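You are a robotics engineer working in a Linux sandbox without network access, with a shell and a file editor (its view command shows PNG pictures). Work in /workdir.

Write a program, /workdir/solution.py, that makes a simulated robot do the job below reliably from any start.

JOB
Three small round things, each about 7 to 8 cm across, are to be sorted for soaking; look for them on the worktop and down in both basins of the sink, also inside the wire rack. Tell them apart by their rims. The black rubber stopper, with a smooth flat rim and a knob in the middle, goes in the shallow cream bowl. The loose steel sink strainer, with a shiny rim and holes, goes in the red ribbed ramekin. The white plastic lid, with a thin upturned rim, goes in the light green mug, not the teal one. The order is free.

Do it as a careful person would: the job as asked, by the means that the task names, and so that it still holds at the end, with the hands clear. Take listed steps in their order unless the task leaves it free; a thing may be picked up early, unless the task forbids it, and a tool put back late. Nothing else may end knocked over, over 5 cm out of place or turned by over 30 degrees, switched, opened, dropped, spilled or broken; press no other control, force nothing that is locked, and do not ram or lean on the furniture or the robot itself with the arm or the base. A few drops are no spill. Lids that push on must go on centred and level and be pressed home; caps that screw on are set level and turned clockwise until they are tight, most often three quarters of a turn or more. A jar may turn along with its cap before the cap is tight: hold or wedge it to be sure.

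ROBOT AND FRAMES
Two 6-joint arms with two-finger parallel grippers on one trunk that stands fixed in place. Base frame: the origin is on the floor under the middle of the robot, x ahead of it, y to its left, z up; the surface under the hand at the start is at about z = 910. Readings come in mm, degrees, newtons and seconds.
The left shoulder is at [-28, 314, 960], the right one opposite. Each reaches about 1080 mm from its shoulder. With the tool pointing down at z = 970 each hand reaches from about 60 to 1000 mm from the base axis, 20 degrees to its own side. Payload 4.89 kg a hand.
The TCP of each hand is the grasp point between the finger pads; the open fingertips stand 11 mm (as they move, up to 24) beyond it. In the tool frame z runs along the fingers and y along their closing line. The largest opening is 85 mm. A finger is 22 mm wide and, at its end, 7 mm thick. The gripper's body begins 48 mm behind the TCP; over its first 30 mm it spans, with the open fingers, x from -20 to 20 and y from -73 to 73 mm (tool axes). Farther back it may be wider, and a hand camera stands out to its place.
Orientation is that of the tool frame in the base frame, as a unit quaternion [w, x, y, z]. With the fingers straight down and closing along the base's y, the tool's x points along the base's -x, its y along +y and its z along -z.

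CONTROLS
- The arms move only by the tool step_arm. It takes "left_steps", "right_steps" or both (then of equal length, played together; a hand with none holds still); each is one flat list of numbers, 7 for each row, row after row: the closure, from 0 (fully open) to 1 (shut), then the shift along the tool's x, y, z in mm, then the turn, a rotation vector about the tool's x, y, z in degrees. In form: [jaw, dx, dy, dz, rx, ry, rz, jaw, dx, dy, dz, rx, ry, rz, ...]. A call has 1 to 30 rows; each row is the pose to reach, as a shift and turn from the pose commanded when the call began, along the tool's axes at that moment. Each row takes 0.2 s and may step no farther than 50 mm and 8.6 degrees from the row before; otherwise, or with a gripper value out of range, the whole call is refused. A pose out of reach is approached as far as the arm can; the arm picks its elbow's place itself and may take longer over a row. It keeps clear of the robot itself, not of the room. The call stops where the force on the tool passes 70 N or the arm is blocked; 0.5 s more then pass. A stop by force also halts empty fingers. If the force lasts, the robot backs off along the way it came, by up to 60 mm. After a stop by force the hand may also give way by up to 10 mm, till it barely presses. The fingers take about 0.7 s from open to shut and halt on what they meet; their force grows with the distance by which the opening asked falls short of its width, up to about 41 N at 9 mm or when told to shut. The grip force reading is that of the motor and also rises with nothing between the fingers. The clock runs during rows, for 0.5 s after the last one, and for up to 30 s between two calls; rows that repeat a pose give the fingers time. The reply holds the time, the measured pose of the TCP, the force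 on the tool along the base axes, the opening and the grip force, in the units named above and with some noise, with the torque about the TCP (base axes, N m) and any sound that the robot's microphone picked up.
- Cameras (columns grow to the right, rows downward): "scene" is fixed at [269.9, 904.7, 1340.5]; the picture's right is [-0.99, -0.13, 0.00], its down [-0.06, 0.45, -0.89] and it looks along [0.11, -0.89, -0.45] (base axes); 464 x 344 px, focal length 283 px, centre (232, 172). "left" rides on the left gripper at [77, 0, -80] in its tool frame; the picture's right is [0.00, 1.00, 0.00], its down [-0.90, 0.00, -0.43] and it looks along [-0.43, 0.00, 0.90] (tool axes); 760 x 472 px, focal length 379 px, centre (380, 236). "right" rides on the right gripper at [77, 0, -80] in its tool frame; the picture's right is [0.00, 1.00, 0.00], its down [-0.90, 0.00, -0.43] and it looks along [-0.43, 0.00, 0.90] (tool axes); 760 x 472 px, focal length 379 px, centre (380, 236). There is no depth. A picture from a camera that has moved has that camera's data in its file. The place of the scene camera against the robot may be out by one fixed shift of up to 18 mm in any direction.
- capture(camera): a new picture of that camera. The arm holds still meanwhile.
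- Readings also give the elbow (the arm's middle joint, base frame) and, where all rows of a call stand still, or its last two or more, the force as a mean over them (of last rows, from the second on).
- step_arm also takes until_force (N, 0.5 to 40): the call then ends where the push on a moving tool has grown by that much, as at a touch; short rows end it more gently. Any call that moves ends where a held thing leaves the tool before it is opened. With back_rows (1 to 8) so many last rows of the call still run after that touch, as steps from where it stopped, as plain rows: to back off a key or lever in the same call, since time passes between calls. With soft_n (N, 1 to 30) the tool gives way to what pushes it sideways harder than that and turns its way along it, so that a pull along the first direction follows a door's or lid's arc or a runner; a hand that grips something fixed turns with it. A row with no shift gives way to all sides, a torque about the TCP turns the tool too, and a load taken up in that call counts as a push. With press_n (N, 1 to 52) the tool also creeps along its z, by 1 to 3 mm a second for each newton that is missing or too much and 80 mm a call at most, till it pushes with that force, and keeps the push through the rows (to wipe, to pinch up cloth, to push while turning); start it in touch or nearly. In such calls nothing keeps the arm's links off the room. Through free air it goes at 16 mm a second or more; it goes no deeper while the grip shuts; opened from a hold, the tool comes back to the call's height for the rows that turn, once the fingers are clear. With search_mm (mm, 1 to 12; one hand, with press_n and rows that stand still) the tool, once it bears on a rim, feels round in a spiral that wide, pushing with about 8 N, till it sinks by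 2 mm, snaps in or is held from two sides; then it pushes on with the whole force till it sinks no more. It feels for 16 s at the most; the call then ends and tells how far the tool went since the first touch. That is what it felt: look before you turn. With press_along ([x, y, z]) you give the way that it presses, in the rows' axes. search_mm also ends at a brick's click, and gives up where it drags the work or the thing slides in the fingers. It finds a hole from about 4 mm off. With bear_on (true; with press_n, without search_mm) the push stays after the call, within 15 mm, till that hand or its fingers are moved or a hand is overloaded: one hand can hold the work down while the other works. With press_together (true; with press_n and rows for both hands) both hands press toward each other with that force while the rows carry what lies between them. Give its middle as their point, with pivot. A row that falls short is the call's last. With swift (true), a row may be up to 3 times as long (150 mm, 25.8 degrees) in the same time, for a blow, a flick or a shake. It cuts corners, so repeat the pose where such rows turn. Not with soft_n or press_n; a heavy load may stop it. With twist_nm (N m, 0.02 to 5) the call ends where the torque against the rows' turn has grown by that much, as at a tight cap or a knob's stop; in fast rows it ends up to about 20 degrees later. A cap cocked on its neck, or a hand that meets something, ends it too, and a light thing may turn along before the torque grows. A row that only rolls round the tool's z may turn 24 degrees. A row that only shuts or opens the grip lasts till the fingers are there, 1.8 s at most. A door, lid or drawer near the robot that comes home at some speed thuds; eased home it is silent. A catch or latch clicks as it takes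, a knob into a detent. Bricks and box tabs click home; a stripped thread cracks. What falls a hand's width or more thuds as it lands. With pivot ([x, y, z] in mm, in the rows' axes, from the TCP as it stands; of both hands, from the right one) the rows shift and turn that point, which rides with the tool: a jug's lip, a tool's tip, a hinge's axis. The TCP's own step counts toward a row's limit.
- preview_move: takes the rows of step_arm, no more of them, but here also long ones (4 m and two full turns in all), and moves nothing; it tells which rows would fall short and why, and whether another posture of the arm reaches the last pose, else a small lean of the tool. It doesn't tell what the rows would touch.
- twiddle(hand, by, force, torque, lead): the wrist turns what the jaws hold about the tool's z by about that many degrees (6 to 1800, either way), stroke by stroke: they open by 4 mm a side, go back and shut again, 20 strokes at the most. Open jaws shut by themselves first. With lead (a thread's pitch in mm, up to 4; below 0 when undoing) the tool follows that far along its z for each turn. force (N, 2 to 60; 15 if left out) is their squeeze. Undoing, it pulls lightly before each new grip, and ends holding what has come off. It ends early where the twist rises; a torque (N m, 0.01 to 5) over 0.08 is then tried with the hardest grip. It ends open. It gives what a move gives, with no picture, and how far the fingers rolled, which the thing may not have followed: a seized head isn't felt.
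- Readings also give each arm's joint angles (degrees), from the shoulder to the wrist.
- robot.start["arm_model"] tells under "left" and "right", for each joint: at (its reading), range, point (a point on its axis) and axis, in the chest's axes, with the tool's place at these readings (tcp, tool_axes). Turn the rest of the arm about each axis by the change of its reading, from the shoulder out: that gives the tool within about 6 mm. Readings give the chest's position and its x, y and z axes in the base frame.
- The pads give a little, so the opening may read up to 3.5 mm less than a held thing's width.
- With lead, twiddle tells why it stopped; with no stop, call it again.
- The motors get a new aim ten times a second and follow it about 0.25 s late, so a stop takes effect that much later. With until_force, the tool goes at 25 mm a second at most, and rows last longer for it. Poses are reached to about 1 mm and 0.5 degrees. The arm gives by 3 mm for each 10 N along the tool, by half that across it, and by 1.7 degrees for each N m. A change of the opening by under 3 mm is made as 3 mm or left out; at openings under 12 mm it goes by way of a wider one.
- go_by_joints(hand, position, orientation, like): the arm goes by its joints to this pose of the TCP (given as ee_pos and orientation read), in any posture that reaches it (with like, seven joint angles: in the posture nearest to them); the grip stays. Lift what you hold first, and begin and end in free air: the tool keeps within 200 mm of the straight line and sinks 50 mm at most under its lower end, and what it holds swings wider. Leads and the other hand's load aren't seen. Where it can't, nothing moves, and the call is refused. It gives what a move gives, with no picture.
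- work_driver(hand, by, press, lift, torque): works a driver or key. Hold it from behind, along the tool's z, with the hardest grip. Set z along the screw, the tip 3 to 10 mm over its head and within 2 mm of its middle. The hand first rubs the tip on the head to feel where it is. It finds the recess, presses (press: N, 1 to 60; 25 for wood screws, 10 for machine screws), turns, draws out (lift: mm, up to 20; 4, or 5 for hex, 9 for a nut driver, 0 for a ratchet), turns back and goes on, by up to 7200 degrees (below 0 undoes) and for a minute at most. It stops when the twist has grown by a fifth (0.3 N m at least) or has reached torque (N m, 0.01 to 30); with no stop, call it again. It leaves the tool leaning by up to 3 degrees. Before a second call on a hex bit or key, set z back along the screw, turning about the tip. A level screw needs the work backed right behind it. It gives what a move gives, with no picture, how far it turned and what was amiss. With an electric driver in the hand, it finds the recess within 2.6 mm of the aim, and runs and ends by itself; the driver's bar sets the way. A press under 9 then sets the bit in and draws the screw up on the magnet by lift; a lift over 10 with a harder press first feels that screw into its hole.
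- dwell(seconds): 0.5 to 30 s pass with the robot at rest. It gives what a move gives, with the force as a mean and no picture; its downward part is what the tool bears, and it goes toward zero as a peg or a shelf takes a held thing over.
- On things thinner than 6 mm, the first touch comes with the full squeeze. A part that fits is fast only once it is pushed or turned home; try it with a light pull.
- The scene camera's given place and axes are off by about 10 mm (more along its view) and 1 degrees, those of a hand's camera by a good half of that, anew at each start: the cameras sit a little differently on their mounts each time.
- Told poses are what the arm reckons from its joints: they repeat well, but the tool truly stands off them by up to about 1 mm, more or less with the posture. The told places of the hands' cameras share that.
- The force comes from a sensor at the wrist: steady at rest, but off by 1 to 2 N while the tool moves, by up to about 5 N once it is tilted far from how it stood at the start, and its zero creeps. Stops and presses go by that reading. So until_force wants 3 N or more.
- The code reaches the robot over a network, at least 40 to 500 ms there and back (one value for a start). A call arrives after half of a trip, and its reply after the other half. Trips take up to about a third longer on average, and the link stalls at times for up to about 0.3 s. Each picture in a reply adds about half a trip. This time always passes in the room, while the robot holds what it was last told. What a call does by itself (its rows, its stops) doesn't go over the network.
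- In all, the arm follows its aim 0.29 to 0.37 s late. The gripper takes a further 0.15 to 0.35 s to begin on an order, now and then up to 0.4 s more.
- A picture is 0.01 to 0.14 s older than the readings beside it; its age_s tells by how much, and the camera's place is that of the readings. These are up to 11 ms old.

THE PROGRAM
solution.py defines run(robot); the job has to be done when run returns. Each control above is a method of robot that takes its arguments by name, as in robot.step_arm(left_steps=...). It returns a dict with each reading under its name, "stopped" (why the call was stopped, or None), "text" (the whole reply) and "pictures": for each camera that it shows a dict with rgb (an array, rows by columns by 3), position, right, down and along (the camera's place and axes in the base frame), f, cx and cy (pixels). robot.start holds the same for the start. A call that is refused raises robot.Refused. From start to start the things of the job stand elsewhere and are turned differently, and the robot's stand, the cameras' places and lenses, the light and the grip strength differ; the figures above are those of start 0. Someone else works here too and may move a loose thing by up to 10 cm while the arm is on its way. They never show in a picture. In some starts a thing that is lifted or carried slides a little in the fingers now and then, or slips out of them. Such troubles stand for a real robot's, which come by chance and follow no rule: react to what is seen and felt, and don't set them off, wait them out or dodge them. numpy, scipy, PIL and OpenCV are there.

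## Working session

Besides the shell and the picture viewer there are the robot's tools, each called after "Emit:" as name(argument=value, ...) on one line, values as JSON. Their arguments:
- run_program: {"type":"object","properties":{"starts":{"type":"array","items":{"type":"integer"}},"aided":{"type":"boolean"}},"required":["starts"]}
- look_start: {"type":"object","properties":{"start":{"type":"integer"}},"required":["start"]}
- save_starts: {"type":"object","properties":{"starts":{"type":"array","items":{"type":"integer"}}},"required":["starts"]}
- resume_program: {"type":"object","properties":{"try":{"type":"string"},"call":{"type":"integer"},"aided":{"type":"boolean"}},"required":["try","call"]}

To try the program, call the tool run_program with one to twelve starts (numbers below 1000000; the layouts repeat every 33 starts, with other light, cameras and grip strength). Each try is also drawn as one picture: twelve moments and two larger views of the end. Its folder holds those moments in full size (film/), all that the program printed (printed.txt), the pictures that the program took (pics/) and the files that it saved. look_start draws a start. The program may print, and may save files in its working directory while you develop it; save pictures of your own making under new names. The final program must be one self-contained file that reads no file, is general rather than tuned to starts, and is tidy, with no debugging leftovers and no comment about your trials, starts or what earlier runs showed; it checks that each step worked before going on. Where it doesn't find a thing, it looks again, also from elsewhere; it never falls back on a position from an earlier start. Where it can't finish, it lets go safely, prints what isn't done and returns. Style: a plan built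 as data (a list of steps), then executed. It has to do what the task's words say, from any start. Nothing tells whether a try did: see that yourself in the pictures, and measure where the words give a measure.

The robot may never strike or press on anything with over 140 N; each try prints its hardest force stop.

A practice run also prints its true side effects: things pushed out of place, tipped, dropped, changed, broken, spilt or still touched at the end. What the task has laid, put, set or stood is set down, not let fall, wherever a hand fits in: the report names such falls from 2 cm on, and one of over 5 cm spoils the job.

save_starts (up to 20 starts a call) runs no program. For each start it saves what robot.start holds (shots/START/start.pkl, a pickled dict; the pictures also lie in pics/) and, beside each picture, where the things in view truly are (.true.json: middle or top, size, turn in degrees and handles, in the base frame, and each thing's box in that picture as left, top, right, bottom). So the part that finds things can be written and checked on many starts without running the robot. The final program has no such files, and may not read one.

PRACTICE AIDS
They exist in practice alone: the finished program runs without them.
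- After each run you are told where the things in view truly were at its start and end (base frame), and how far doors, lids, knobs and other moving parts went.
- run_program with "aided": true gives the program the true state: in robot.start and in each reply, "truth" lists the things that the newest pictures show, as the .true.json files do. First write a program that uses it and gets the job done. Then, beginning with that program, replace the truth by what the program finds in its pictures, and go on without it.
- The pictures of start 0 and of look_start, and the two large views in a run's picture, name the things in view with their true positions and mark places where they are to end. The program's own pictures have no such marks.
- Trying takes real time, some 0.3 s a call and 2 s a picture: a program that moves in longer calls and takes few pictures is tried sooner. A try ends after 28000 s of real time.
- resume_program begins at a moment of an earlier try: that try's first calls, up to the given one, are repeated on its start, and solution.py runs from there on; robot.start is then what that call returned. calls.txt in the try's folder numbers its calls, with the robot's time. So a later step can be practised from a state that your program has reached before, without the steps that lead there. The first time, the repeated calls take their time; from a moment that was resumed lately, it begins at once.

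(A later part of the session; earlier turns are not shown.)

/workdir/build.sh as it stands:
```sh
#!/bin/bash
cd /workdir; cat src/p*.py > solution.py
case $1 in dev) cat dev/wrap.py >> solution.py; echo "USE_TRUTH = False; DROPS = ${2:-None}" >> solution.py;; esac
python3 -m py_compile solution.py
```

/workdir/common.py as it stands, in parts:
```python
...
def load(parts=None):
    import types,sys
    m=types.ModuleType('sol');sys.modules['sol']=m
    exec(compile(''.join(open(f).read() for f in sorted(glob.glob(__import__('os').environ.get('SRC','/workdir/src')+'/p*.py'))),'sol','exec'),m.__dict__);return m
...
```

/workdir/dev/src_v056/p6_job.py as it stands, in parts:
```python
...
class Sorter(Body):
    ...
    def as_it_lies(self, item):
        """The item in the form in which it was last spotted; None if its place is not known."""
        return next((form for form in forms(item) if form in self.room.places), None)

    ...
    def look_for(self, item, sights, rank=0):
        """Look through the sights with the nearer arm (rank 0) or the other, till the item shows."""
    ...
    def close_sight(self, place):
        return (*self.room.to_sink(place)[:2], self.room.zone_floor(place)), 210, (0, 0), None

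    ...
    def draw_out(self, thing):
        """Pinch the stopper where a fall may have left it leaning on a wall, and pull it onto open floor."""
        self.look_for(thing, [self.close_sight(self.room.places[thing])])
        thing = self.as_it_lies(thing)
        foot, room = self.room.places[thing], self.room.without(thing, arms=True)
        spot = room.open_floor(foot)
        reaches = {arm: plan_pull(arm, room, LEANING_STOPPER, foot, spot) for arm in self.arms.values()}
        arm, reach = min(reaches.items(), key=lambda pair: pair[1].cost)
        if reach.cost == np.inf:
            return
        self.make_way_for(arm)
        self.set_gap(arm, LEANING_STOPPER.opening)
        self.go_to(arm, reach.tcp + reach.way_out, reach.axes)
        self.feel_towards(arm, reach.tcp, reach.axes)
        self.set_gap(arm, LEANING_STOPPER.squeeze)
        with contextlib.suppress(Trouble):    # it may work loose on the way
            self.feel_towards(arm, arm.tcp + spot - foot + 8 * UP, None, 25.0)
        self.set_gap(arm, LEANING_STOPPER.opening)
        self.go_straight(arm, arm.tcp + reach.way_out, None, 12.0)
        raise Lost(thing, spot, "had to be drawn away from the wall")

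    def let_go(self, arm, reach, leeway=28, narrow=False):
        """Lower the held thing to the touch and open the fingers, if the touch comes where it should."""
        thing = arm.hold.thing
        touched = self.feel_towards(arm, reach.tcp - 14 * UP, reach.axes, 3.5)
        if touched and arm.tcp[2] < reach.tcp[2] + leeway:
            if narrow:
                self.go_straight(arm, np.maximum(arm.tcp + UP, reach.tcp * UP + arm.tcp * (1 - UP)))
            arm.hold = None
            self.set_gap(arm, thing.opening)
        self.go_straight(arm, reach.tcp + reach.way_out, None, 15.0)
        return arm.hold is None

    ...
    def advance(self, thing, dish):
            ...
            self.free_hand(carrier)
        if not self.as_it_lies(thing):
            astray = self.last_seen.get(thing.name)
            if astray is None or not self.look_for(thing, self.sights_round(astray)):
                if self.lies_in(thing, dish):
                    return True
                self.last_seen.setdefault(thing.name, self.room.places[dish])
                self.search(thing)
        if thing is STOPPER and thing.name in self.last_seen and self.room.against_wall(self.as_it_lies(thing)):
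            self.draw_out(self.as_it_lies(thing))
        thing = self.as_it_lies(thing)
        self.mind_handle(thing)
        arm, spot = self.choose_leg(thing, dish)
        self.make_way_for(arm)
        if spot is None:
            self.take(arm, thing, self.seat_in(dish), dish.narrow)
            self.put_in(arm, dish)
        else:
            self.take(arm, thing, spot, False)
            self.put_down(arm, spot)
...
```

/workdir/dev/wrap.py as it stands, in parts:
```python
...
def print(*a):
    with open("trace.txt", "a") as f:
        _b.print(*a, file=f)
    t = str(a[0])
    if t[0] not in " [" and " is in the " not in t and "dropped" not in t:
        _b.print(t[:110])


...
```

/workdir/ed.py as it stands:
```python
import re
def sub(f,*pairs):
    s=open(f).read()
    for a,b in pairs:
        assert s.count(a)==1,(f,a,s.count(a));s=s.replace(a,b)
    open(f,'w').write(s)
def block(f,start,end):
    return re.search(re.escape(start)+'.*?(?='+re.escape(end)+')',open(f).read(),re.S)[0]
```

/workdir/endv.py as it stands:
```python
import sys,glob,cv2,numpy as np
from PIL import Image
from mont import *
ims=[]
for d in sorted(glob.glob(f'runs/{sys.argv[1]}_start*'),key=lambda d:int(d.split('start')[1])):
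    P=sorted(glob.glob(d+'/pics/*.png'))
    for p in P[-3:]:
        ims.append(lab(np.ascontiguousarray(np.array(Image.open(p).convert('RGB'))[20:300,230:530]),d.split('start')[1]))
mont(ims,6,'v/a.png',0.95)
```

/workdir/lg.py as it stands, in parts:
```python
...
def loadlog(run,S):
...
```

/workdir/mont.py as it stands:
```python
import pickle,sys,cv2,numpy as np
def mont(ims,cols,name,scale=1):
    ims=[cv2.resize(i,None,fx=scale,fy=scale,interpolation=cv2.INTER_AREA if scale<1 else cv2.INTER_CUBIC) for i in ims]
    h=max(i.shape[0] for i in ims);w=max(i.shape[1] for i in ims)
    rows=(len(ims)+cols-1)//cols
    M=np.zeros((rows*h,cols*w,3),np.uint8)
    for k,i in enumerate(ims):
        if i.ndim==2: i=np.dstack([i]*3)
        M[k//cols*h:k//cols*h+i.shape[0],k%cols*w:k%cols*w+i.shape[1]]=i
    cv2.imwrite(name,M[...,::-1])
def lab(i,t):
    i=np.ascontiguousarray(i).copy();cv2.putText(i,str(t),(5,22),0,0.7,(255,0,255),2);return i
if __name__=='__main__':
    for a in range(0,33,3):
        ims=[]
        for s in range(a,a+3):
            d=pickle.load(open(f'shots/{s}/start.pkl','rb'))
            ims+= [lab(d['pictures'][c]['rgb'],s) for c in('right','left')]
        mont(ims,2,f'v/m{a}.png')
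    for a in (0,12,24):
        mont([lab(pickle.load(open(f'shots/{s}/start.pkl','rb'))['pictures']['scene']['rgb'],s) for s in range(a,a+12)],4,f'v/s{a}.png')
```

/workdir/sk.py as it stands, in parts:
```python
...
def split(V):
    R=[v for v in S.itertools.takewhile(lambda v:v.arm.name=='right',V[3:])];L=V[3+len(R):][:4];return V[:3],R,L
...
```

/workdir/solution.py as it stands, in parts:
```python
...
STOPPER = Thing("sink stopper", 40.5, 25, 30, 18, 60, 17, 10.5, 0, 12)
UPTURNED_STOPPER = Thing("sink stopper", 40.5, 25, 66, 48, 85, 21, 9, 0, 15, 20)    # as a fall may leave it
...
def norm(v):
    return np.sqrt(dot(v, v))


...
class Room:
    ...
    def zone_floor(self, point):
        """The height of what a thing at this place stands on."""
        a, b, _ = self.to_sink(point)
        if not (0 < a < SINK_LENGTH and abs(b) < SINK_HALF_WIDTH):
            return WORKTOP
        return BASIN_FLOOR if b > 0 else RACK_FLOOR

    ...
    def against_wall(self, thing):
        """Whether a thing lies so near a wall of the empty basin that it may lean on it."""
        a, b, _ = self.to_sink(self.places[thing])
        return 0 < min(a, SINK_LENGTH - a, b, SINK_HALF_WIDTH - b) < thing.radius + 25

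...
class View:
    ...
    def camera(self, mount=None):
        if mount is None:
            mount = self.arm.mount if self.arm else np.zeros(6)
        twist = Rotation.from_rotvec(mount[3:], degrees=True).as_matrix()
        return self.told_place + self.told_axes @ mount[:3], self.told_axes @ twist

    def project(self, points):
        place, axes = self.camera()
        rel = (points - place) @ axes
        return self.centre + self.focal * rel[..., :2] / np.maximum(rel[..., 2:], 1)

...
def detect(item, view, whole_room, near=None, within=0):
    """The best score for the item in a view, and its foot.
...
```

View /workdir/v/a.png

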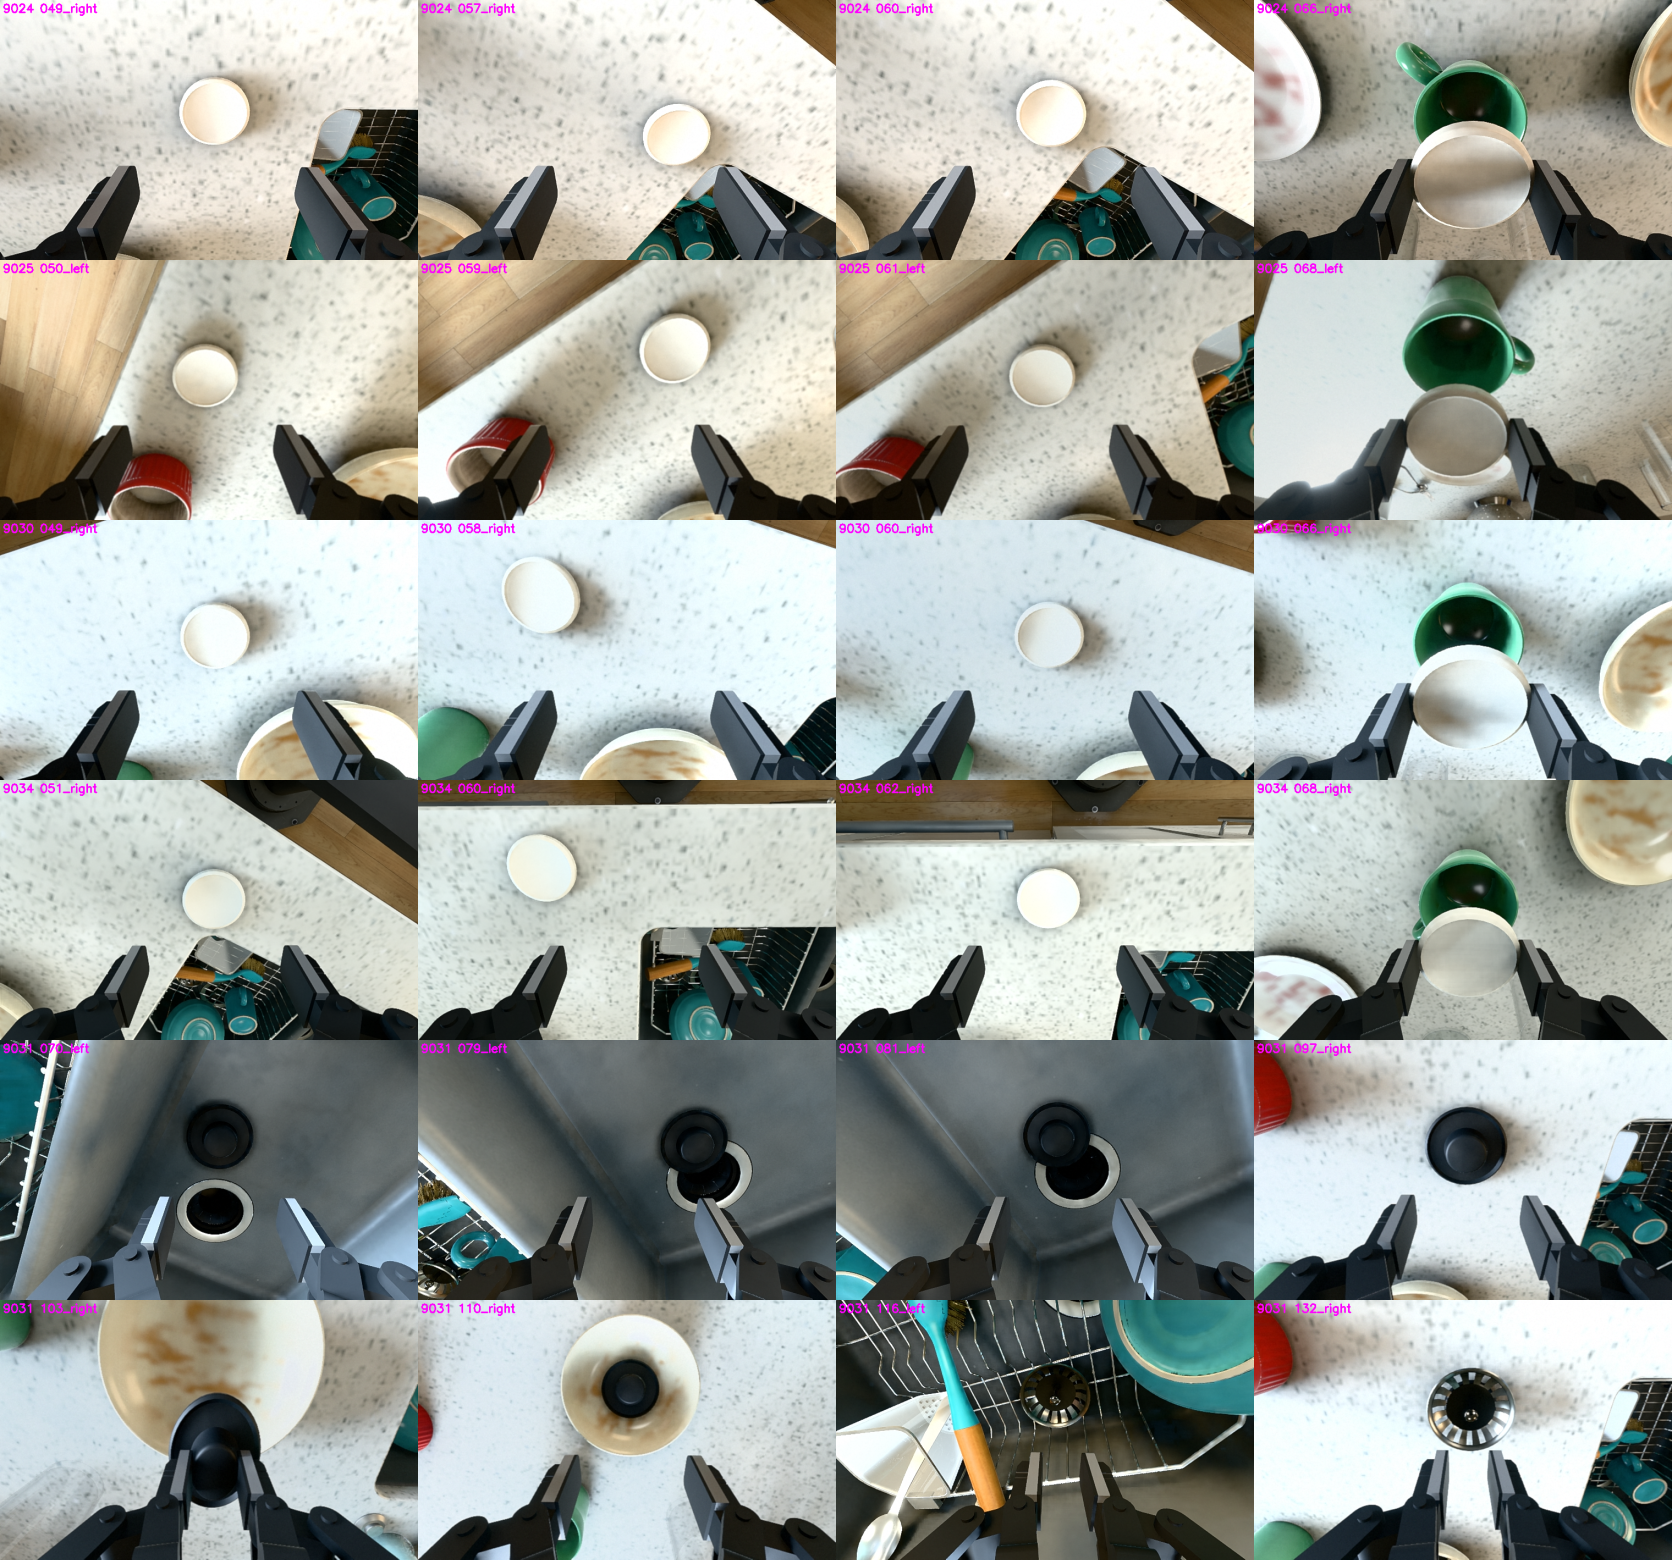

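View /workdir/v/e.png

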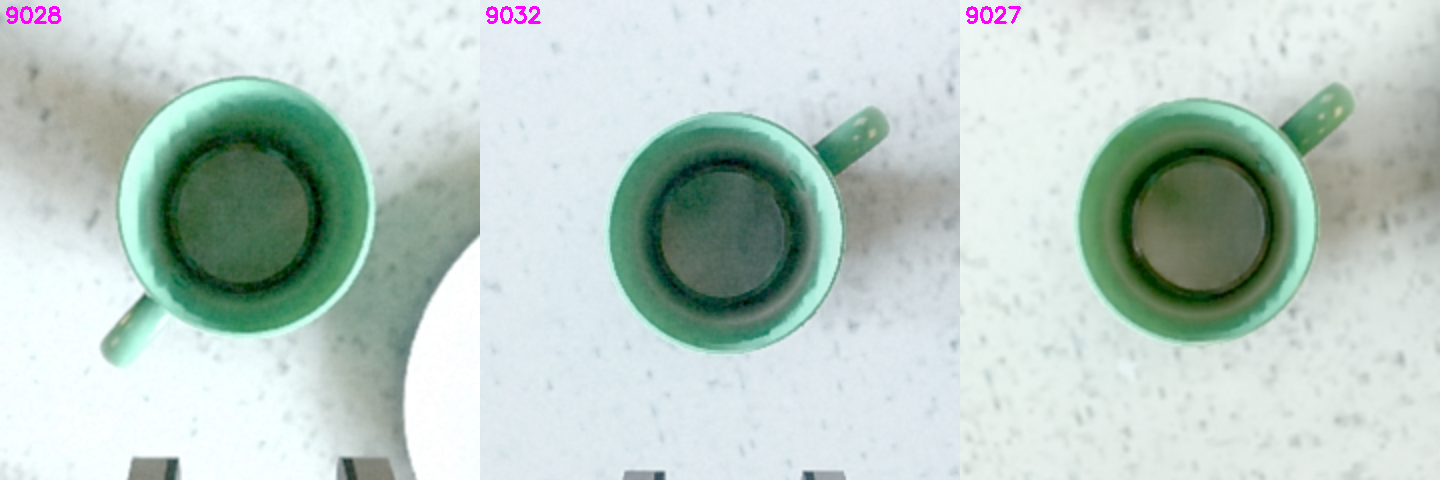

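```bash
cd /workdir && python3 - <<'EOF'
from ed import *
sub('src/p6_job.py',
('''        self.look_for(thing, [self.close_sight(self.room.places[thing])])
        thing = self.as_it_lies(thing)
        foot, room''','''        foot, room'''),
('''        if thing is STOPPER and thing.name in self.last_seen and self.room.against_wall(self.as_it_lies(thing)):
            self.draw_out(self.as_it_lies(thing))
        thing = self.as_it_lies(thing)
''','''        if thing is STOPPER and (thing.name in self.last_seen or UPTURNED_STOPPER in self.room.places):
            self.inspect(thing)
        thing = self.as_it_lies(thing)
'''),
('''    def let_go(self, arm, reach''','''    def inspect(self, thing):
        """See from close by how the stopper lies where it may have fallen, and get it clear of the walls."""
        self.look_for(thing, [self.close_sight(self.room.places[self.as_it_lies(thing)])])
        if self.room.against_wall(self.as_it_lies(thing)):
            self.draw_out(self.as_it_lies(thing))

    def let_go(self, arm, reach'''),
('"""Pinch the stopper where a fall may have left it leaning on a wall, and pull it onto open floor."""','"""Pinch the stopper where it may be leaning on a wall, and pull it onto open floor."""'))
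EOF
./build.sh; awk 'length>112' solution.py; grep -n "def draw_out" -A30 src/p6_job.py
cat > mis.py <<'EOF'
from lg import *
import collections
S=load();R=collections.defaultdict(list)
runs=sorted(glob.glob('runs/0[2-5][0-9]_start*/log.pkl'))
import sys
for f in runs[int(sys.argv[1])::2]:
    run=f.split('/')[1]
    try:V,room,A,D=loadlog(run,S)
    except Exception as e:continue
    for v in V:
        t=v.T.get('sink stopper')
        if not t or v.hold or t.get('tilt') not in (0,180):continue
        p=v.F['sink stopper'].copy();p[2]=room.zone_floor(p)
        d=np.linalg.norm(v.camera()[0]-p)
        if d>290 or abs(t['centre'][2]-12-p[2])>4:continue
        px=v.project(p)
        if not(100<px[0]<660 and 60<px[1]<280):continue
        a,b=(S.detect(k,v,room)[0] for k in(S.STOPPER,S.UPTURNED_STOPPER))
        R[t['tilt']].append((a,b,run,v.index,round(d)))
for k,L in R.items():
    bad=[x for x in L if (x[0]<x[1])==(k==0)]
    print(k,len(L),'wrong',[(round(x[0],2),round(x[1],2),*x[2:]) for x in bad],'least margin',sorted(round(abs(x[0]-x[1]),2) for x in L)[:6])
EOF
(timeout 500 python3 mis.py 0 > m0.txt 2>&1 &) ; timeout 500 python3 mis.py 1 > m1.txt 2>&1; sleep 20; cat m0.txt m1.txt
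```

```text
199:    def draw_out(self, thing):
200-        """Pinch the stopper where it may be leaning on a wall, and pull it onto open floor."""
201-        foot, room = self.room.places[thing], self.room.without(thing, arms=True)
202-        spot = room.open_floor(foot)
203-        reaches = {arm: plan_pull(arm, room, LEANING_STOPPER, foot, spot) for arm in self.arms.values()}
204-        arm, reach = min(reaches.items(), key=lambda pair: pair[1].cost)
205-        if reach.cost == np.inf:
206-            return
207-        self.make_way_for(arm)
208-        self.set_gap(arm, LEANING_STOPPER.opening)
209-        self.go_to(arm, reach.tcp + reach.way_out, reach.axes)
210-        self.feel_towards(arm, reach.tcp, reach.axes)
211-        self.set_gap(arm, LEANING_STOPPER.squeeze)
212-        with contextlib.suppress(Trouble):    # it may work loose on the way
213-            self.feel_towards(arm, arm.tcp + spot - foot + 8 * UP, None, 25.0)
214-        self.set_gap(arm, LEANING_STOPPER.opening)
215-        self.go_straight(arm, arm.tcp + reach.way_out, None, 12.0)
216-        raise Lost(thing, spot, "had to be drawn away from the wall")
217-
218-    def inspect(self, thing):
219-        """See from close by how the stopper lies where it may have fallen, and get it clear of the walls."""
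220-        self.look_for(thing, [self.close_sight(self.room.places[self.as_it_lies(thing)])])
221-        if self.room.against_wall(self.as_it_lies(thing)):
222-            self.draw_out(self.as_it_lies(thing))
223-
224-    def let_go(self, arm, reach, leeway=28, narrow=False):
225-        """Lower the held thing to the touch and open the fingers, if the touch comes where it should."""
226-        thing = arm.hold.thing
227-        touched = self.feel_towards(arm, reach.tcp - 14 * UP, reach.axes, 3.5)
228-        if touched and arm.tcp[2] < reach.tcp[2] + leeway:
229-            if narrow:
0 38 wrong [] least margin [np.float64(0.15), np.float64(0.15), np.float64(0.16), np.float64(0.36), np.float64(0.37), np.float64(0.38)]
0 37 wrong [] least margin [np.float64(0.12), np.float64(0.13), np.float64(0.19), np.float64(0.2), np.float64(0.21), np.float64(0.22)]
180 4 wrong [] least margin [np.float64(0.27), np.float64(0.33), np.float64(0.38), np.float64(0.4)]
```

```bash
cd /workdir && ./build.sh && mkdir -p dev/src_v057 && cp src/p*.py dev/src_v057/ && md5sum solution.py
```

```text
61c68e69ab101862873cf4548afef741  solution.py
```

Emit:
run_program(starts=[9036,9037,9038,9039,9040,9041,9042,9043,9044,9045,9046,9047])

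```text
start 9036: the program ran to its end; ended at 349 s after 99 calls; force stops 0; side effects: none; picture: runs/057_start9036/film.png
truly, at the start (base frame, mm): sink stopper middle [584.0, 269.0, 650.0], turned -114.0 degrees; cream bowl middle [393.0, -586.0, 932.0], turned 99.0 degrees; sink strainer middle [687.0, -177.0, 671.0], turned -90.0 degrees; ramekin middle [428.0, -858.0, 933.0], turned -150.0 degrees; plastic lid middle [437.0, -386.0, 915.0], turned 55.0 degrees; green mug middle [672.0, -759.0, 955.0], turned 10.0 degrees
truly, at the end (base frame, mm): sink stopper middle [394.0, -586.0, 929.0], turned 155.0 degrees; cream bowl middle [393.0, -586.0, 932.0], turned 99.0 degrees; sink strainer middle [429.0, -858.0, 951.0], turned -90.0 degrees; ramekin middle [428.0, -858.0, 933.0], turned -149.0 degrees; green mug middle [672.0, -759.0, 955.0], turned 10.0 degrees
truly, parts that move: tap lever turns from 0 (shut) to 30 (open) degrees: -0 at the start, -0 to -0 on the way, -0 at the end; tap spout turns from 0 (shut) to 60 (open) degrees: 0 at the start, 0 to 0 on the way, 0 at the end; soap pump slides from 0 (shut) to 13 (open) mm: -0 at the start, -0 to -0 on the way, -0 at the end; grinding plate turns from 0 (shut) to 360 (open) degrees: 0 at the start, 0 to 0 on the way, 0 at the end
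the plastic lid is in the light green mug
the sink stopper is in the cream bowl
the sink strainer is in the red ramekin

start 9037: the program ran to its end; ended at 357 s after 104 calls; force stops 0; side effects: none; picture: runs/057_start9037/film.png
truly, at the start (base frame, mm): sink stopper middle [947.0, 423.0, 650.0], turned -65.0 degrees; cream bowl middle [750.0, -378.0, 932.0], turned -90.0 degrees; sink strainer middle [838.0, 23.0, 671.0], turned -90.0 degrees; ramekin middle [521.0, -297.0, 933.0], turned 71.0 degrees; plastic lid middle [754.0, -241.0, 915.0], turned -95.0 degrees; green mug middle [778.0, -557.0, 955.0], turned -76.0 degrees
truly, at the end (base frame, mm): sink stopper middle [751.0, -378.0, 929.0], turned -146.0 degrees; cream bowl middle [750.0, -378.0, 932.0], turned -90.0 degrees; sink strainer middle [521.0, -295.0, 951.0], turned -120.0 degrees; ramekin middle [521.0, -297.0, 933.0], turned 71.0 degrees; green mug middle [778.0, -557.0, 955.0], turned -76.0 degrees
truly, parts that move: dishwasher program dial turns from 0 (shut) to 240 (open) degrees: 0 at the start, 0 to 0 on the way, 0 at the end; tap lever turns from 0 (shut) to 30 (open) degrees: -0 at the start, -0 to -0 on the way, -0 at the end; temperature collar turns from 0 (shut) to 90 (open) degrees: -0 at the start, -0 to -0 on the way, -0 at the end; tap spout turns from 0 (shut) to 60 (open) degrees: 0 at the start, 0 to 0 on the way, 0 at the end; soap pump slides from 0 (shut) to 13 (open) mm: -0 at the start, -0 to -0 on the way, -0 at the end; grinding plate turns from 0 (shut) to 360 (open) degrees: 0 at the start, 0 to 0 on the way, 0 at the end
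the plastic lid is in the light green mug
the sink stopper is in the cream bowl
the sink strainer is in the red ramekin

start 9038: the program ran to its end; ended at 333 s after 104 calls; force stops 0; side effects: none; picture: runs/057_start9038/film.png
truly, at the start (base frame, mm): sink stopper middle [663.0, 477.0, 650.0], turned 92.0 degrees; cream bowl middle [663.0, -213.0, 932.0], turned -177.0 degrees; sink strainer middle [587.0, 123.0, 671.0], turned -90.0 degrees; ramekin middle [260.0, -432.0, 933.0], turned 112.0 degrees; plastic lid middle [257.0, -132.0, 915.0], turned 87.0 degrees; green mug middle [466.0, -488.0, 955.0], turned -158.0 degrees; juice glass middle [750.0, -360.0, 956.0], turned -90.0 degrees
truly, at the end (base frame, mm): sink stopper middle [664.0, -211.0, 929.0], turned 87.0 degrees; cream bowl middle [663.0, -213.0, 932.0], turned -176.0 degrees; sink strainer middle [264.0, -433.0, 951.0], turned -147.0 degrees; ramekin middle [262.0, -433.0, 933.0], turned 113.0 degrees; plastic lid middle [484.0, -480.0, 922.0], turned 34.0 degrees; green mug middle [466.0, -488.0, 955.0], turned -158.0 degrees; tap spout middle [730.0, 438.0, 1233.0], turned to 0.0 degrees (shut 0.0, open 60.0)
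truly, parts that move: tap spout turns from 0 (shut) to 60 (open) degrees: 0 at the start, 0 to 0 on the way, 0 at the end; tap lever turns from 0 (shut) to 30 (open) degrees: -0 at the start, -0 to -0 on the way, -0 at the end; temperature collar turns from 0 (shut) to 90 (open) degrees: -0 at the start, -0 to -0 on the way, -0 at the end; grinding plate turns from 0 (shut) to 360 (open) degrees: 0 at the start, 0 to 0 on the way, 0 at the end; disposer button slides from 0 (shut) to 5 (open) mm: -0 at the start, -0 to -0 on the way, -0 at the end; right sink cupboard door turns from 0 (shut) to 108 (open) degrees: 0 at the start, 0 to 0 on the way, 0 at the end
the plastic lid is in the light green mug
the sink stopper is in the cream bowl
the sink strainer is in the red ramekin

start 9039: the program ran to its end; ended at 348 s after 101 calls; force stops 0; side effects: none; picture: runs/057_start9039/film.png
truly, at the start (base frame, mm): sink stopper middle [655.0, 800.0, 650.0], turned 119.0 degrees; cream bowl middle [676.0, -85.0, 932.0], turned -109.0 degrees; sink strainer middle [688.0, 223.0, 671.0], turned -90.0 degrees; ramekin middle [470.0, -491.0, 933.0], turned 177.0 degrees; plastic lid middle [456.0, -162.0, 915.0], turned -104.0 degrees; green mug middle [628.0, -329.0, 955.0], turned -170.0 degrees; tap spout middle [830.0, 538.0, 1233.0], turned to 0.0 degrees (shut 0.0, open 60.0); juice glass middle [850.0, -260.0, 956.0], turned -90.0 degrees
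truly, at the end (base frame, mm): sink stopper middle [674.0, -87.0, 929.0], turned 45.0 degrees; cream bowl middle [676.0, -85.0, 932.0], turned -109.0 degrees; sink strainer middle [469.0, -491.0, 951.0], turned 180.0 degrees; ramekin middle [470.0, -491.0, 933.0], turned 177.0 degrees; plastic lid middle [646.0, -325.0, 922.0], turned -116.0 degrees; green mug middle [628.0, -329.0, 955.0], turned -170.0 degrees
truly, parts that move: tap spout turns from 0 (shut) to 60 (open) degrees: 0 at the start, 0 to 0 on the way, 0 at the end; disposer button slides from 0 (shut) to 5 (open) mm: -0 at the start, -0 to -0 on the way, -0 at the end; tap lever turns from 0 (shut) to 30 (open) degrees: -0 at the start, -0 to -0 on the way, -0 at the end; temperature collar turns from 0 (shut) to 90 (open) degrees: -0 at the start, -0 to -0 on the way, -0 at the end; soap pump slides from 0 (shut) to 13 (open) mm: -0 at the start, -0 to -0 on the way, -0 at the end; grinding plate turns from 0 (shut) to 360 (open) degrees: 0 at the start, 0 to 0 on the way, 0 at the end
the plastic lid is in the light green mug
the sink stopper is in the cream bowl
the sink strainer is in the red ramekin

start 9040: the program ran to its end; ended at 448 s after 120 calls; force stops 0; side effects: none; picture: runs/057_start9040/film.png
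truly, at the start (base frame, mm): sink stopper middle [773.0, 424.0, 650.0], turned 123.0 degrees; cream bowl middle [823.0, -372.0, 932.0], turned 146.0 degrees; sink strainer middle [837.0, -77.0, 671.0], turned -90.0 degrees; ramekin middle [515.0, -544.0, 933.0], turned 128.0 degrees; plastic lid middle [656.0, -228.0, 915.0], turned 175.0 degrees; green mug middle [819.0, -695.0, 955.0], turned 28.0 degrees
truly, at the end (base frame, mm): sink stopper middle [823.0, -371.0, 929.0], turned 4.0 degrees; cream bowl middle [823.0, -372.0, 932.0], turned 146.0 degrees; sink strainer middle [516.0, -544.0, 951.0], turned -120.0 degrees; ramekin middle [515.0, -544.0, 933.0], turned 128.0 degrees; green mug middle [819.0, -695.0, 955.0], turned 28.0 degrees
truly, parts that move: dishwasher program dial turns from 0 (shut) to 240 (open) degrees: 0 at the start, 0 to 0 on the way, 0 at the end; tap lever turns from 0 (shut) to 30 (open) degrees: -0 at the start, -0 to -0 on the way, -0 at the end; temperature collar turns from 0 (shut) to 90 (open) degrees: -0 at the start, -0 to -0 on the way, -0 at the end; tap spout turns from 0 (shut) to 60 (open) degrees: 0 at the start, 0 to 0 on the way, 0 at the end; grinding plate turns from 0 (shut) to 360 (open) degrees: 0 at the start, 0 to 0 on the way, 0 at the end; left sink cupboard door turns from 0 (shut) to 108 (open) degrees: 0 at the start, 0 to 0 on the way, 0 at the end; right sink cupboard door turns from 0 (shut) to 108 (open) degrees: 0 at the start, 0 to 0 on the way, 0 at the end
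the fingers missed the plastic lid
the plastic lid is in the light green mug
the sink stopper is in the cream bowl
the sink strainer is in the red ramekin

start 9041: the program ran to its end; ended at 409 s after 112 calls; force stops 0; side effects: none; picture: runs/057_start9041/film.png
truly, at the start (base frame, mm): sink stopper middle [657.0, 442.0, 650.0], turned 174.0 degrees; cream bowl middle [746.0, -297.0, 932.0], turned 56.0 degrees; sink strainer middle [737.0, -27.0, 671.0], turned -90.0 degrees; ramekin middle [442.0, -571.0, 933.0], turned 39.0 degrees; plastic lid middle [511.0, -235.0, 915.0], turned -140.0 degrees; green mug middle [648.0, -608.0, 955.0], turned -20.0 degrees
truly, at the end (base frame, mm): sink stopper middle [748.0, -300.0, 929.0], turned 47.0 degrees; cream bowl middle [746.0, -297.0, 932.0], turned 56.0 degrees; sink strainer middle [443.0, -573.0, 951.0], turned -105.0 degrees; ramekin middle [442.0, -571.0, 933.0], turned 39.0 degrees; green mug middle [648.0, -608.0, 955.0], turned -20.0 degrees
truly, parts that move: tap lever turns from 0 (shut) to 30 (open) degrees: -0 at the start, -0 to -0 on the way, -0 at the end; temperature collar turns from 0 (shut) to 90 (open) degrees: -0 at the start, -0 to -0 on the way, -0 at the end; tap spout turns from 0 (shut) to 60 (open) degrees: 0 at the start, 0 to 0 on the way, 0 at the end; soap pump slides from 0 (shut) to 13 (open) mm: -0 at the start, -0 to -0 on the way, -0 at the end; grinding plate turns from 0 (shut) to 360 (open) degrees: 0 at the start, 0 to 0 on the way, 0 at the end; disposer button slides from 0 (shut) to 5 (open) mm: -0 at the start, -0 to -0 on the way, -0 at the end
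the fingers missed the sink stopper
the plastic lid is in the light green mug
the sink stopper is in the cream bowl
the sink strainer is in the red ramekin

start 9042: the program ran to its end; ended at 397 s after 112 calls; force stops 0; side effects: none; picture: runs/057_start9042/film.png
truly, at the start (base frame, mm): sink stopper middle [512.0, 368.0, 650.0], turned -121.0 degrees; cream bowl middle [662.0, -295.0, 932.0], turned -148.0 degrees; sink strainer middle [637.0, -27.0, 671.0], turned -90.0 degrees; ramekin middle [352.0, -557.0, 933.0], turned -38.0 degrees; plastic lid middle [383.0, -438.0, 915.0], turned -111.0 degrees; green mug middle [623.0, -609.0, 955.0], turned 180.0 degrees; serving spoon middle [461.0, -56.0, 742.0], turned -128.0 degrees
truly, at the end (base frame, mm): sink stopper middle [661.0, -295.0, 929.0], turned -166.0 degrees; cream bowl middle [662.0, -295.0, 932.0], turned -148.0 degrees; sink strainer middle [352.0, -558.0, 951.0], turned -163.0 degrees; ramekin middle [352.0, -557.0, 933.0], turned -38.0 degrees; green mug middle [623.0, -609.0, 955.0], turned 180.0 degrees
truly, parts that move: tap lever turns from 0 (shut) to 30 (open) degrees: -0 at the start, -0 to -0 on the way, -0 at the end; temperature collar turns from 0 (shut) to 90 (open) degrees: -0 at the start, -0 to -0 on the way, -0 at the end; tap spout turns from 0 (shut) to 60 (open) degrees: 0 at the start, 0 to 0 on the way, 0 at the end; grinding plate turns from 0 (shut) to 360 (open) degrees: 0 at the start, 0 to 0 on the way, 0 at the end; disposer button slides from 0 (shut) to 5 (open) mm: -0 at the start, -0 to -0 on the way, -0 at the end
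the fingers missed the sink strainer
the sink strainer is not where it was
the plastic lid is in the light green mug
the sink stopper is in the cream bowl
the sink strainer is in the red ramekin

start 9043: the program ran to its end; ended at 331 s after 101 calls; force stops 0; side effects: none; picture: runs/057_start9043/film.png
truly, at the start (base frame, mm): sink stopper middle [901.0, 427.0, 650.0], turned -48.0 degrees; cream bowl middle [621.0, -220.0, 932.0], turned -90.0 degrees; sink strainer middle [787.0, 23.0, 671.0], turned -90.0 degrees; ramekin middle [471.0, -276.0, 933.0], turned -179.0 degrees; plastic lid middle [429.0, -377.0, 915.0], turned 89.0 degrees; green mug middle [589.0, -604.0, 955.0], turned -33.0 degrees
truly, at the end (base frame, mm): sink stopper middle [620.0, -219.0, 929.0], turned -93.0 degrees; cream bowl middle [621.0, -220.0, 932.0], turned -90.0 degrees; sink strainer middle [470.0, -276.0, 951.0], turned -120.0 degrees; ramekin middle [471.0, -276.0, 933.0], turned -179.0 degrees; plastic lid middle [574.0, -594.0, 922.0], turned 82.0 degrees; green mug middle [589.0, -604.0, 955.0], turned -33.0 degrees
truly, parts that move: dishwasher program dial turns from 0 (shut) to 240 (open) degrees: 0 at the start, 0 to 0 on the way, 0 at the end; tap lever turns from 0 (shut) to 30 (open) degrees: -0 at the start, -0 to -0 on the way, -0 at the end; temperature collar turns from 0 (shut) to 90 (open) degrees: -0 at the start, -0 to -0 on the way, -0 at the end; tap spout turns from 0 (shut) to 60 (open) degrees: 0 at the start, 0 to 0 on the way, 0 at the end; grinding plate turns from 0 (shut) to 360 (open) degrees: 0 at the start, 0 to 0 on the way, 0 at the end; disposer button slides from 0 (shut) to 5 (open) mm: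 -0 at the start, -0 to -0 on the way, -0 at the end; right sink cupboard door turns from 0 (shut) to 108 (open) degrees: 0 at the start, 0 to 0 on the way, 0 at the end
the fingers missed the plastic lid
the plastic lid is in the light green mug
the sink stopper is in the cream bowl
the sink strainer is in the red ramekin

start 9044: the program ran to its end; ended at 364 s after 99 calls; force stops 0; side effects: none; picture: runs/057_start9044/film.png
truly, at the start (base frame, mm): sink stopper middle [547.0, 312.0, 650.0], turned 121.0 degrees; cream bowl middle [676.0, -415.0, 932.0], turned 75.0 degrees; sink strainer middle [737.0, -127.0, 671.0], turned -90.0 degrees; ramekin middle [477.0, -546.0, 933.0], turned -108.0 degrees; plastic lid middle [393.0, -171.0, 915.0], turned -151.0 degrees; green mug middle [654.0, -634.0, 955.0], turned 160.0 degrees
truly, at the end (base frame, mm): sink stopper middle [677.0, -414.0, 929.0], turned 61.0 degrees; cream bowl middle [676.0, -415.0, 932.0], turned 75.0 degrees; sink strainer middle [478.0, -548.0, 951.0], turned -134.0 degrees; ramekin middle [477.0, -546.0, 933.0], turned -108.0 degrees; green mug middle [654.0, -634.0, 955.0], turned 160.0 degrees
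truly, parts that move: tap lever turns from 0 (shut) to 30 (open) degrees: -0 at the start, -0 to -0 on the way, -0 at the end; temperature collar turns from 0 (shut) to 90 (open) degrees: -0 at the start, -0 to -0 on the way, -0 at the end; tap spout turns from 0 (shut) to 60 (open) degrees: 0 at the start, 0 to 0 on the way, 0 at the end; soap pump slides from 0 (shut) to 13 (open) mm: -0 at the start, -0 to -0 on the way, -0 at the end; grinding plate turns from 0 (shut) to 360 (open) degrees: 0 at the start, 0 to 0 on the way, 0 at the end; disposer button slides from 0 (shut) to 5 (open) mm: -0 at the start, -0 to -0 on the way, -0 at the end
the plastic lid is in the light green mug
the sink stopper is in the cream bowl
the sink strainer is in the red ramekin

start 9045: the program ran to its end; ended at 333 s after 97 calls; force stops 0; side effects: none; picture: runs/057_start9045/film.png
truly, at the start (base frame, mm): sink stopper middle [517.0, 312.0, 650.0], turned -132.0 degrees; cream bowl middle [593.0, -470.0, 932.0], turned -90.0 degrees; sink strainer middle [637.0, -227.0, 671.0], turned -90.0 degrees; ramekin middle [316.0, -551.0, 933.0], turned -28.0 degrees; plastic lid middle [296.0, -363.0, 915.0], turned 120.0 degrees; green mug middle [856.0, -529.0, 955.0], turned 142.0 degrees; tap spout middle [780.0, 88.0, 1233.0], turned to 0.0 degrees (shut 0.0, open 60.0)
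truly, at the end (base frame, mm): sink stopper middle [593.0, -469.0, 929.0], turned 177.0 degrees; cream bowl middle [593.0, -470.0, 932.0], turned -90.0 degrees; sink strainer middle [316.0, -550.0, 951.0], turned -148.0 degrees; ramekin middle [316.0, -551.0, 933.0], turned -28.0 degrees; green mug middle [857.0, -529.0, 955.0], turned 142.0 degrees
truly, parts that move: tap spout turns from 0 (shut) to 60 (open) degrees: 0 at the start, 0 to 0 on the way, 0 at the end; tap lever turns from 0 (shut) to 30 (open) degrees: -0 at the start, -0 to -0 on the way, -0 at the end; temperature collar turns from 0 (shut) to 90 (open) degrees: -0 at the start, -0 to -0 on the way, -0 at the end; disposer button slides from 0 (shut) to 5 (open) mm: -0 at the start, -0 to -0 on the way, -0 at the end; soap pump slides from 0 (shut) to 13 (open) mm: -0 at the start, -0 to -0 on the way, -0 at the end; grinding plate turns from 0 (shut) to 360 (open) degrees: 0 at the start, 0 to 0 on the way, 0 at the end
the plastic lid slipped out of the fingers
the plastic lid is in the light green mug
the sink stopper is in the cream bowl
the sink strainer is in the red ramekin

start 9046: the program ran to its end; ended at 414 s after 124 calls; force stops 0; side effects: none; picture: runs/057_start9046/film.png
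truly, at the start (base frame, mm): sink stopper middle [907.0, 462.0, 650.0], turned -156.0 degrees; cream bowl middle [798.0, -459.0, 932.0], turned -76.0 degrees; sink strainer middle [837.0, -77.0, 671.0], turned -90.0 degrees; ramekin middle [524.0, -696.0, 933.0], turned -152.0 degrees; plastic lid middle [491.0, -425.0, 915.0], turned -58.0 degrees; green mug middle [715.0, -711.0, 955.0], turned 151.0 degrees; dishwasher program dial middle [483.0, -515.0, 777.0], turned to 0.0 degrees (shut 0.0, open 240.0)
truly, at the end (base frame, mm): sink stopper middle [797.0, -461.0, 929.0], turned 115.0 degrees; cream bowl middle [798.0, -459.0, 932.0], turned -76.0 degrees; sink strainer middle [523.0, -699.0, 951.0], turned -121.0 degrees; ramekin middle [524.0, -697.0, 933.0], turned -152.0 degrees; green mug middle [715.0, -711.0, 955.0], turned 151.0 degrees
truly, parts that move: dishwasher program dial turns from 0 (shut) to 240 (open) degrees: 0 at the start, 0 to 0 on the way, 0 at the end; tap lever turns from 0 (shut) to 30 (open) degrees: -0 at the start, -0 to -0 on the way, -0 at the end; temperature collar turns from 0 (shut) to 90 (open) degrees: -0 at the start, -0 to -0 on the way, -0 at the end; tap spout turns from 0 (shut) to 60 (open) degrees: 0 at the start, 0 to 0 on the way, 0 at the end; soap pump slides from 0 (shut) to 13 (open) mm: -0 at the start, -0 to -0 on the way, -0 at the end; grinding plate turns from 0 (shut) to 360 (open) degrees: 0 at the start, 0 to 0 on the way, 0 at the end
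the fingers missed the sink stopper
the plastic lid is in the light green mug
the sink stopper is in the cream bowl
the sink strainer is in the red ramekin

start 9047: the program ran to its end; ended at 396 s after 111 calls; force stops 0; side effects: none; picture: runs/057_start9047/film.png
truly, at the start (base frame, mm): sink stopper middle [801.0, 409.0, 650.0], turned 60.0 degrees; cream bowl middle [739.0, -351.0, 932.0], turned -57.0 degrees; sink strainer middle [787.0, -77.0, 671.0], turned -90.0 degrees; ramekin middle [581.0, -691.0, 933.0], turned -63.0 degrees; plastic lid middle [490.0, -401.0, 915.0], turned -72.0 degrees; green mug middle [719.0, -714.0, 955.0], turned 104.0 degrees
truly, at the end (base frame, mm): sink stopper middle [738.0, -351.0, 929.0], turned 0.0 degrees; cream bowl middle [739.0, -351.0, 932.0], turned -57.0 degrees; sink strainer middle [580.0, -694.0, 950.0], turned -150.0 degrees; ramekin middle [581.0, -691.0, 933.0], turned -63.0 degrees; green mug middle [719.0, -714.0, 955.0], turned 104.0 degrees
truly, parts that move: dishwasher program dial turns from 0 (shut) to 240 (open) degrees: 0 at the start, 0 to 0 on the way, 0 at the end; tap lever turns from 0 (shut) to 30 (open) degrees: -0 at the start, -0 to -0 on the way, -0 at the end; temperature collar turns from 0 (shut) to 90 (open) degrees: -0 at the start, -0 to -0 on the way, -0 at the end; tap spout turns from 0 (shut) to 60 (open) degrees: 0 at the start, 0 to 0 on the way, 0 at the end; soap pump slides from 0 (shut) to 13 (open) mm: -0 at the start, -0 to -0 on the way, -0 at the end; grinding plate turns from 0 (shut) to 360 (open) degrees: 0 at the start, 0 to 0 on the way, 0 at the end; disposer button slides from 0 (shut) to 5 (open) mm: -0 at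 the start, -0 to -0 on the way, -0 at the end
the plastic lid is in the light green mug
the sink stopper is in the cream bowl
the sink strainer is in the red ramekin
```

```bash
cd /workdir && python3 endv.py 057
```

```text
(no output)
```

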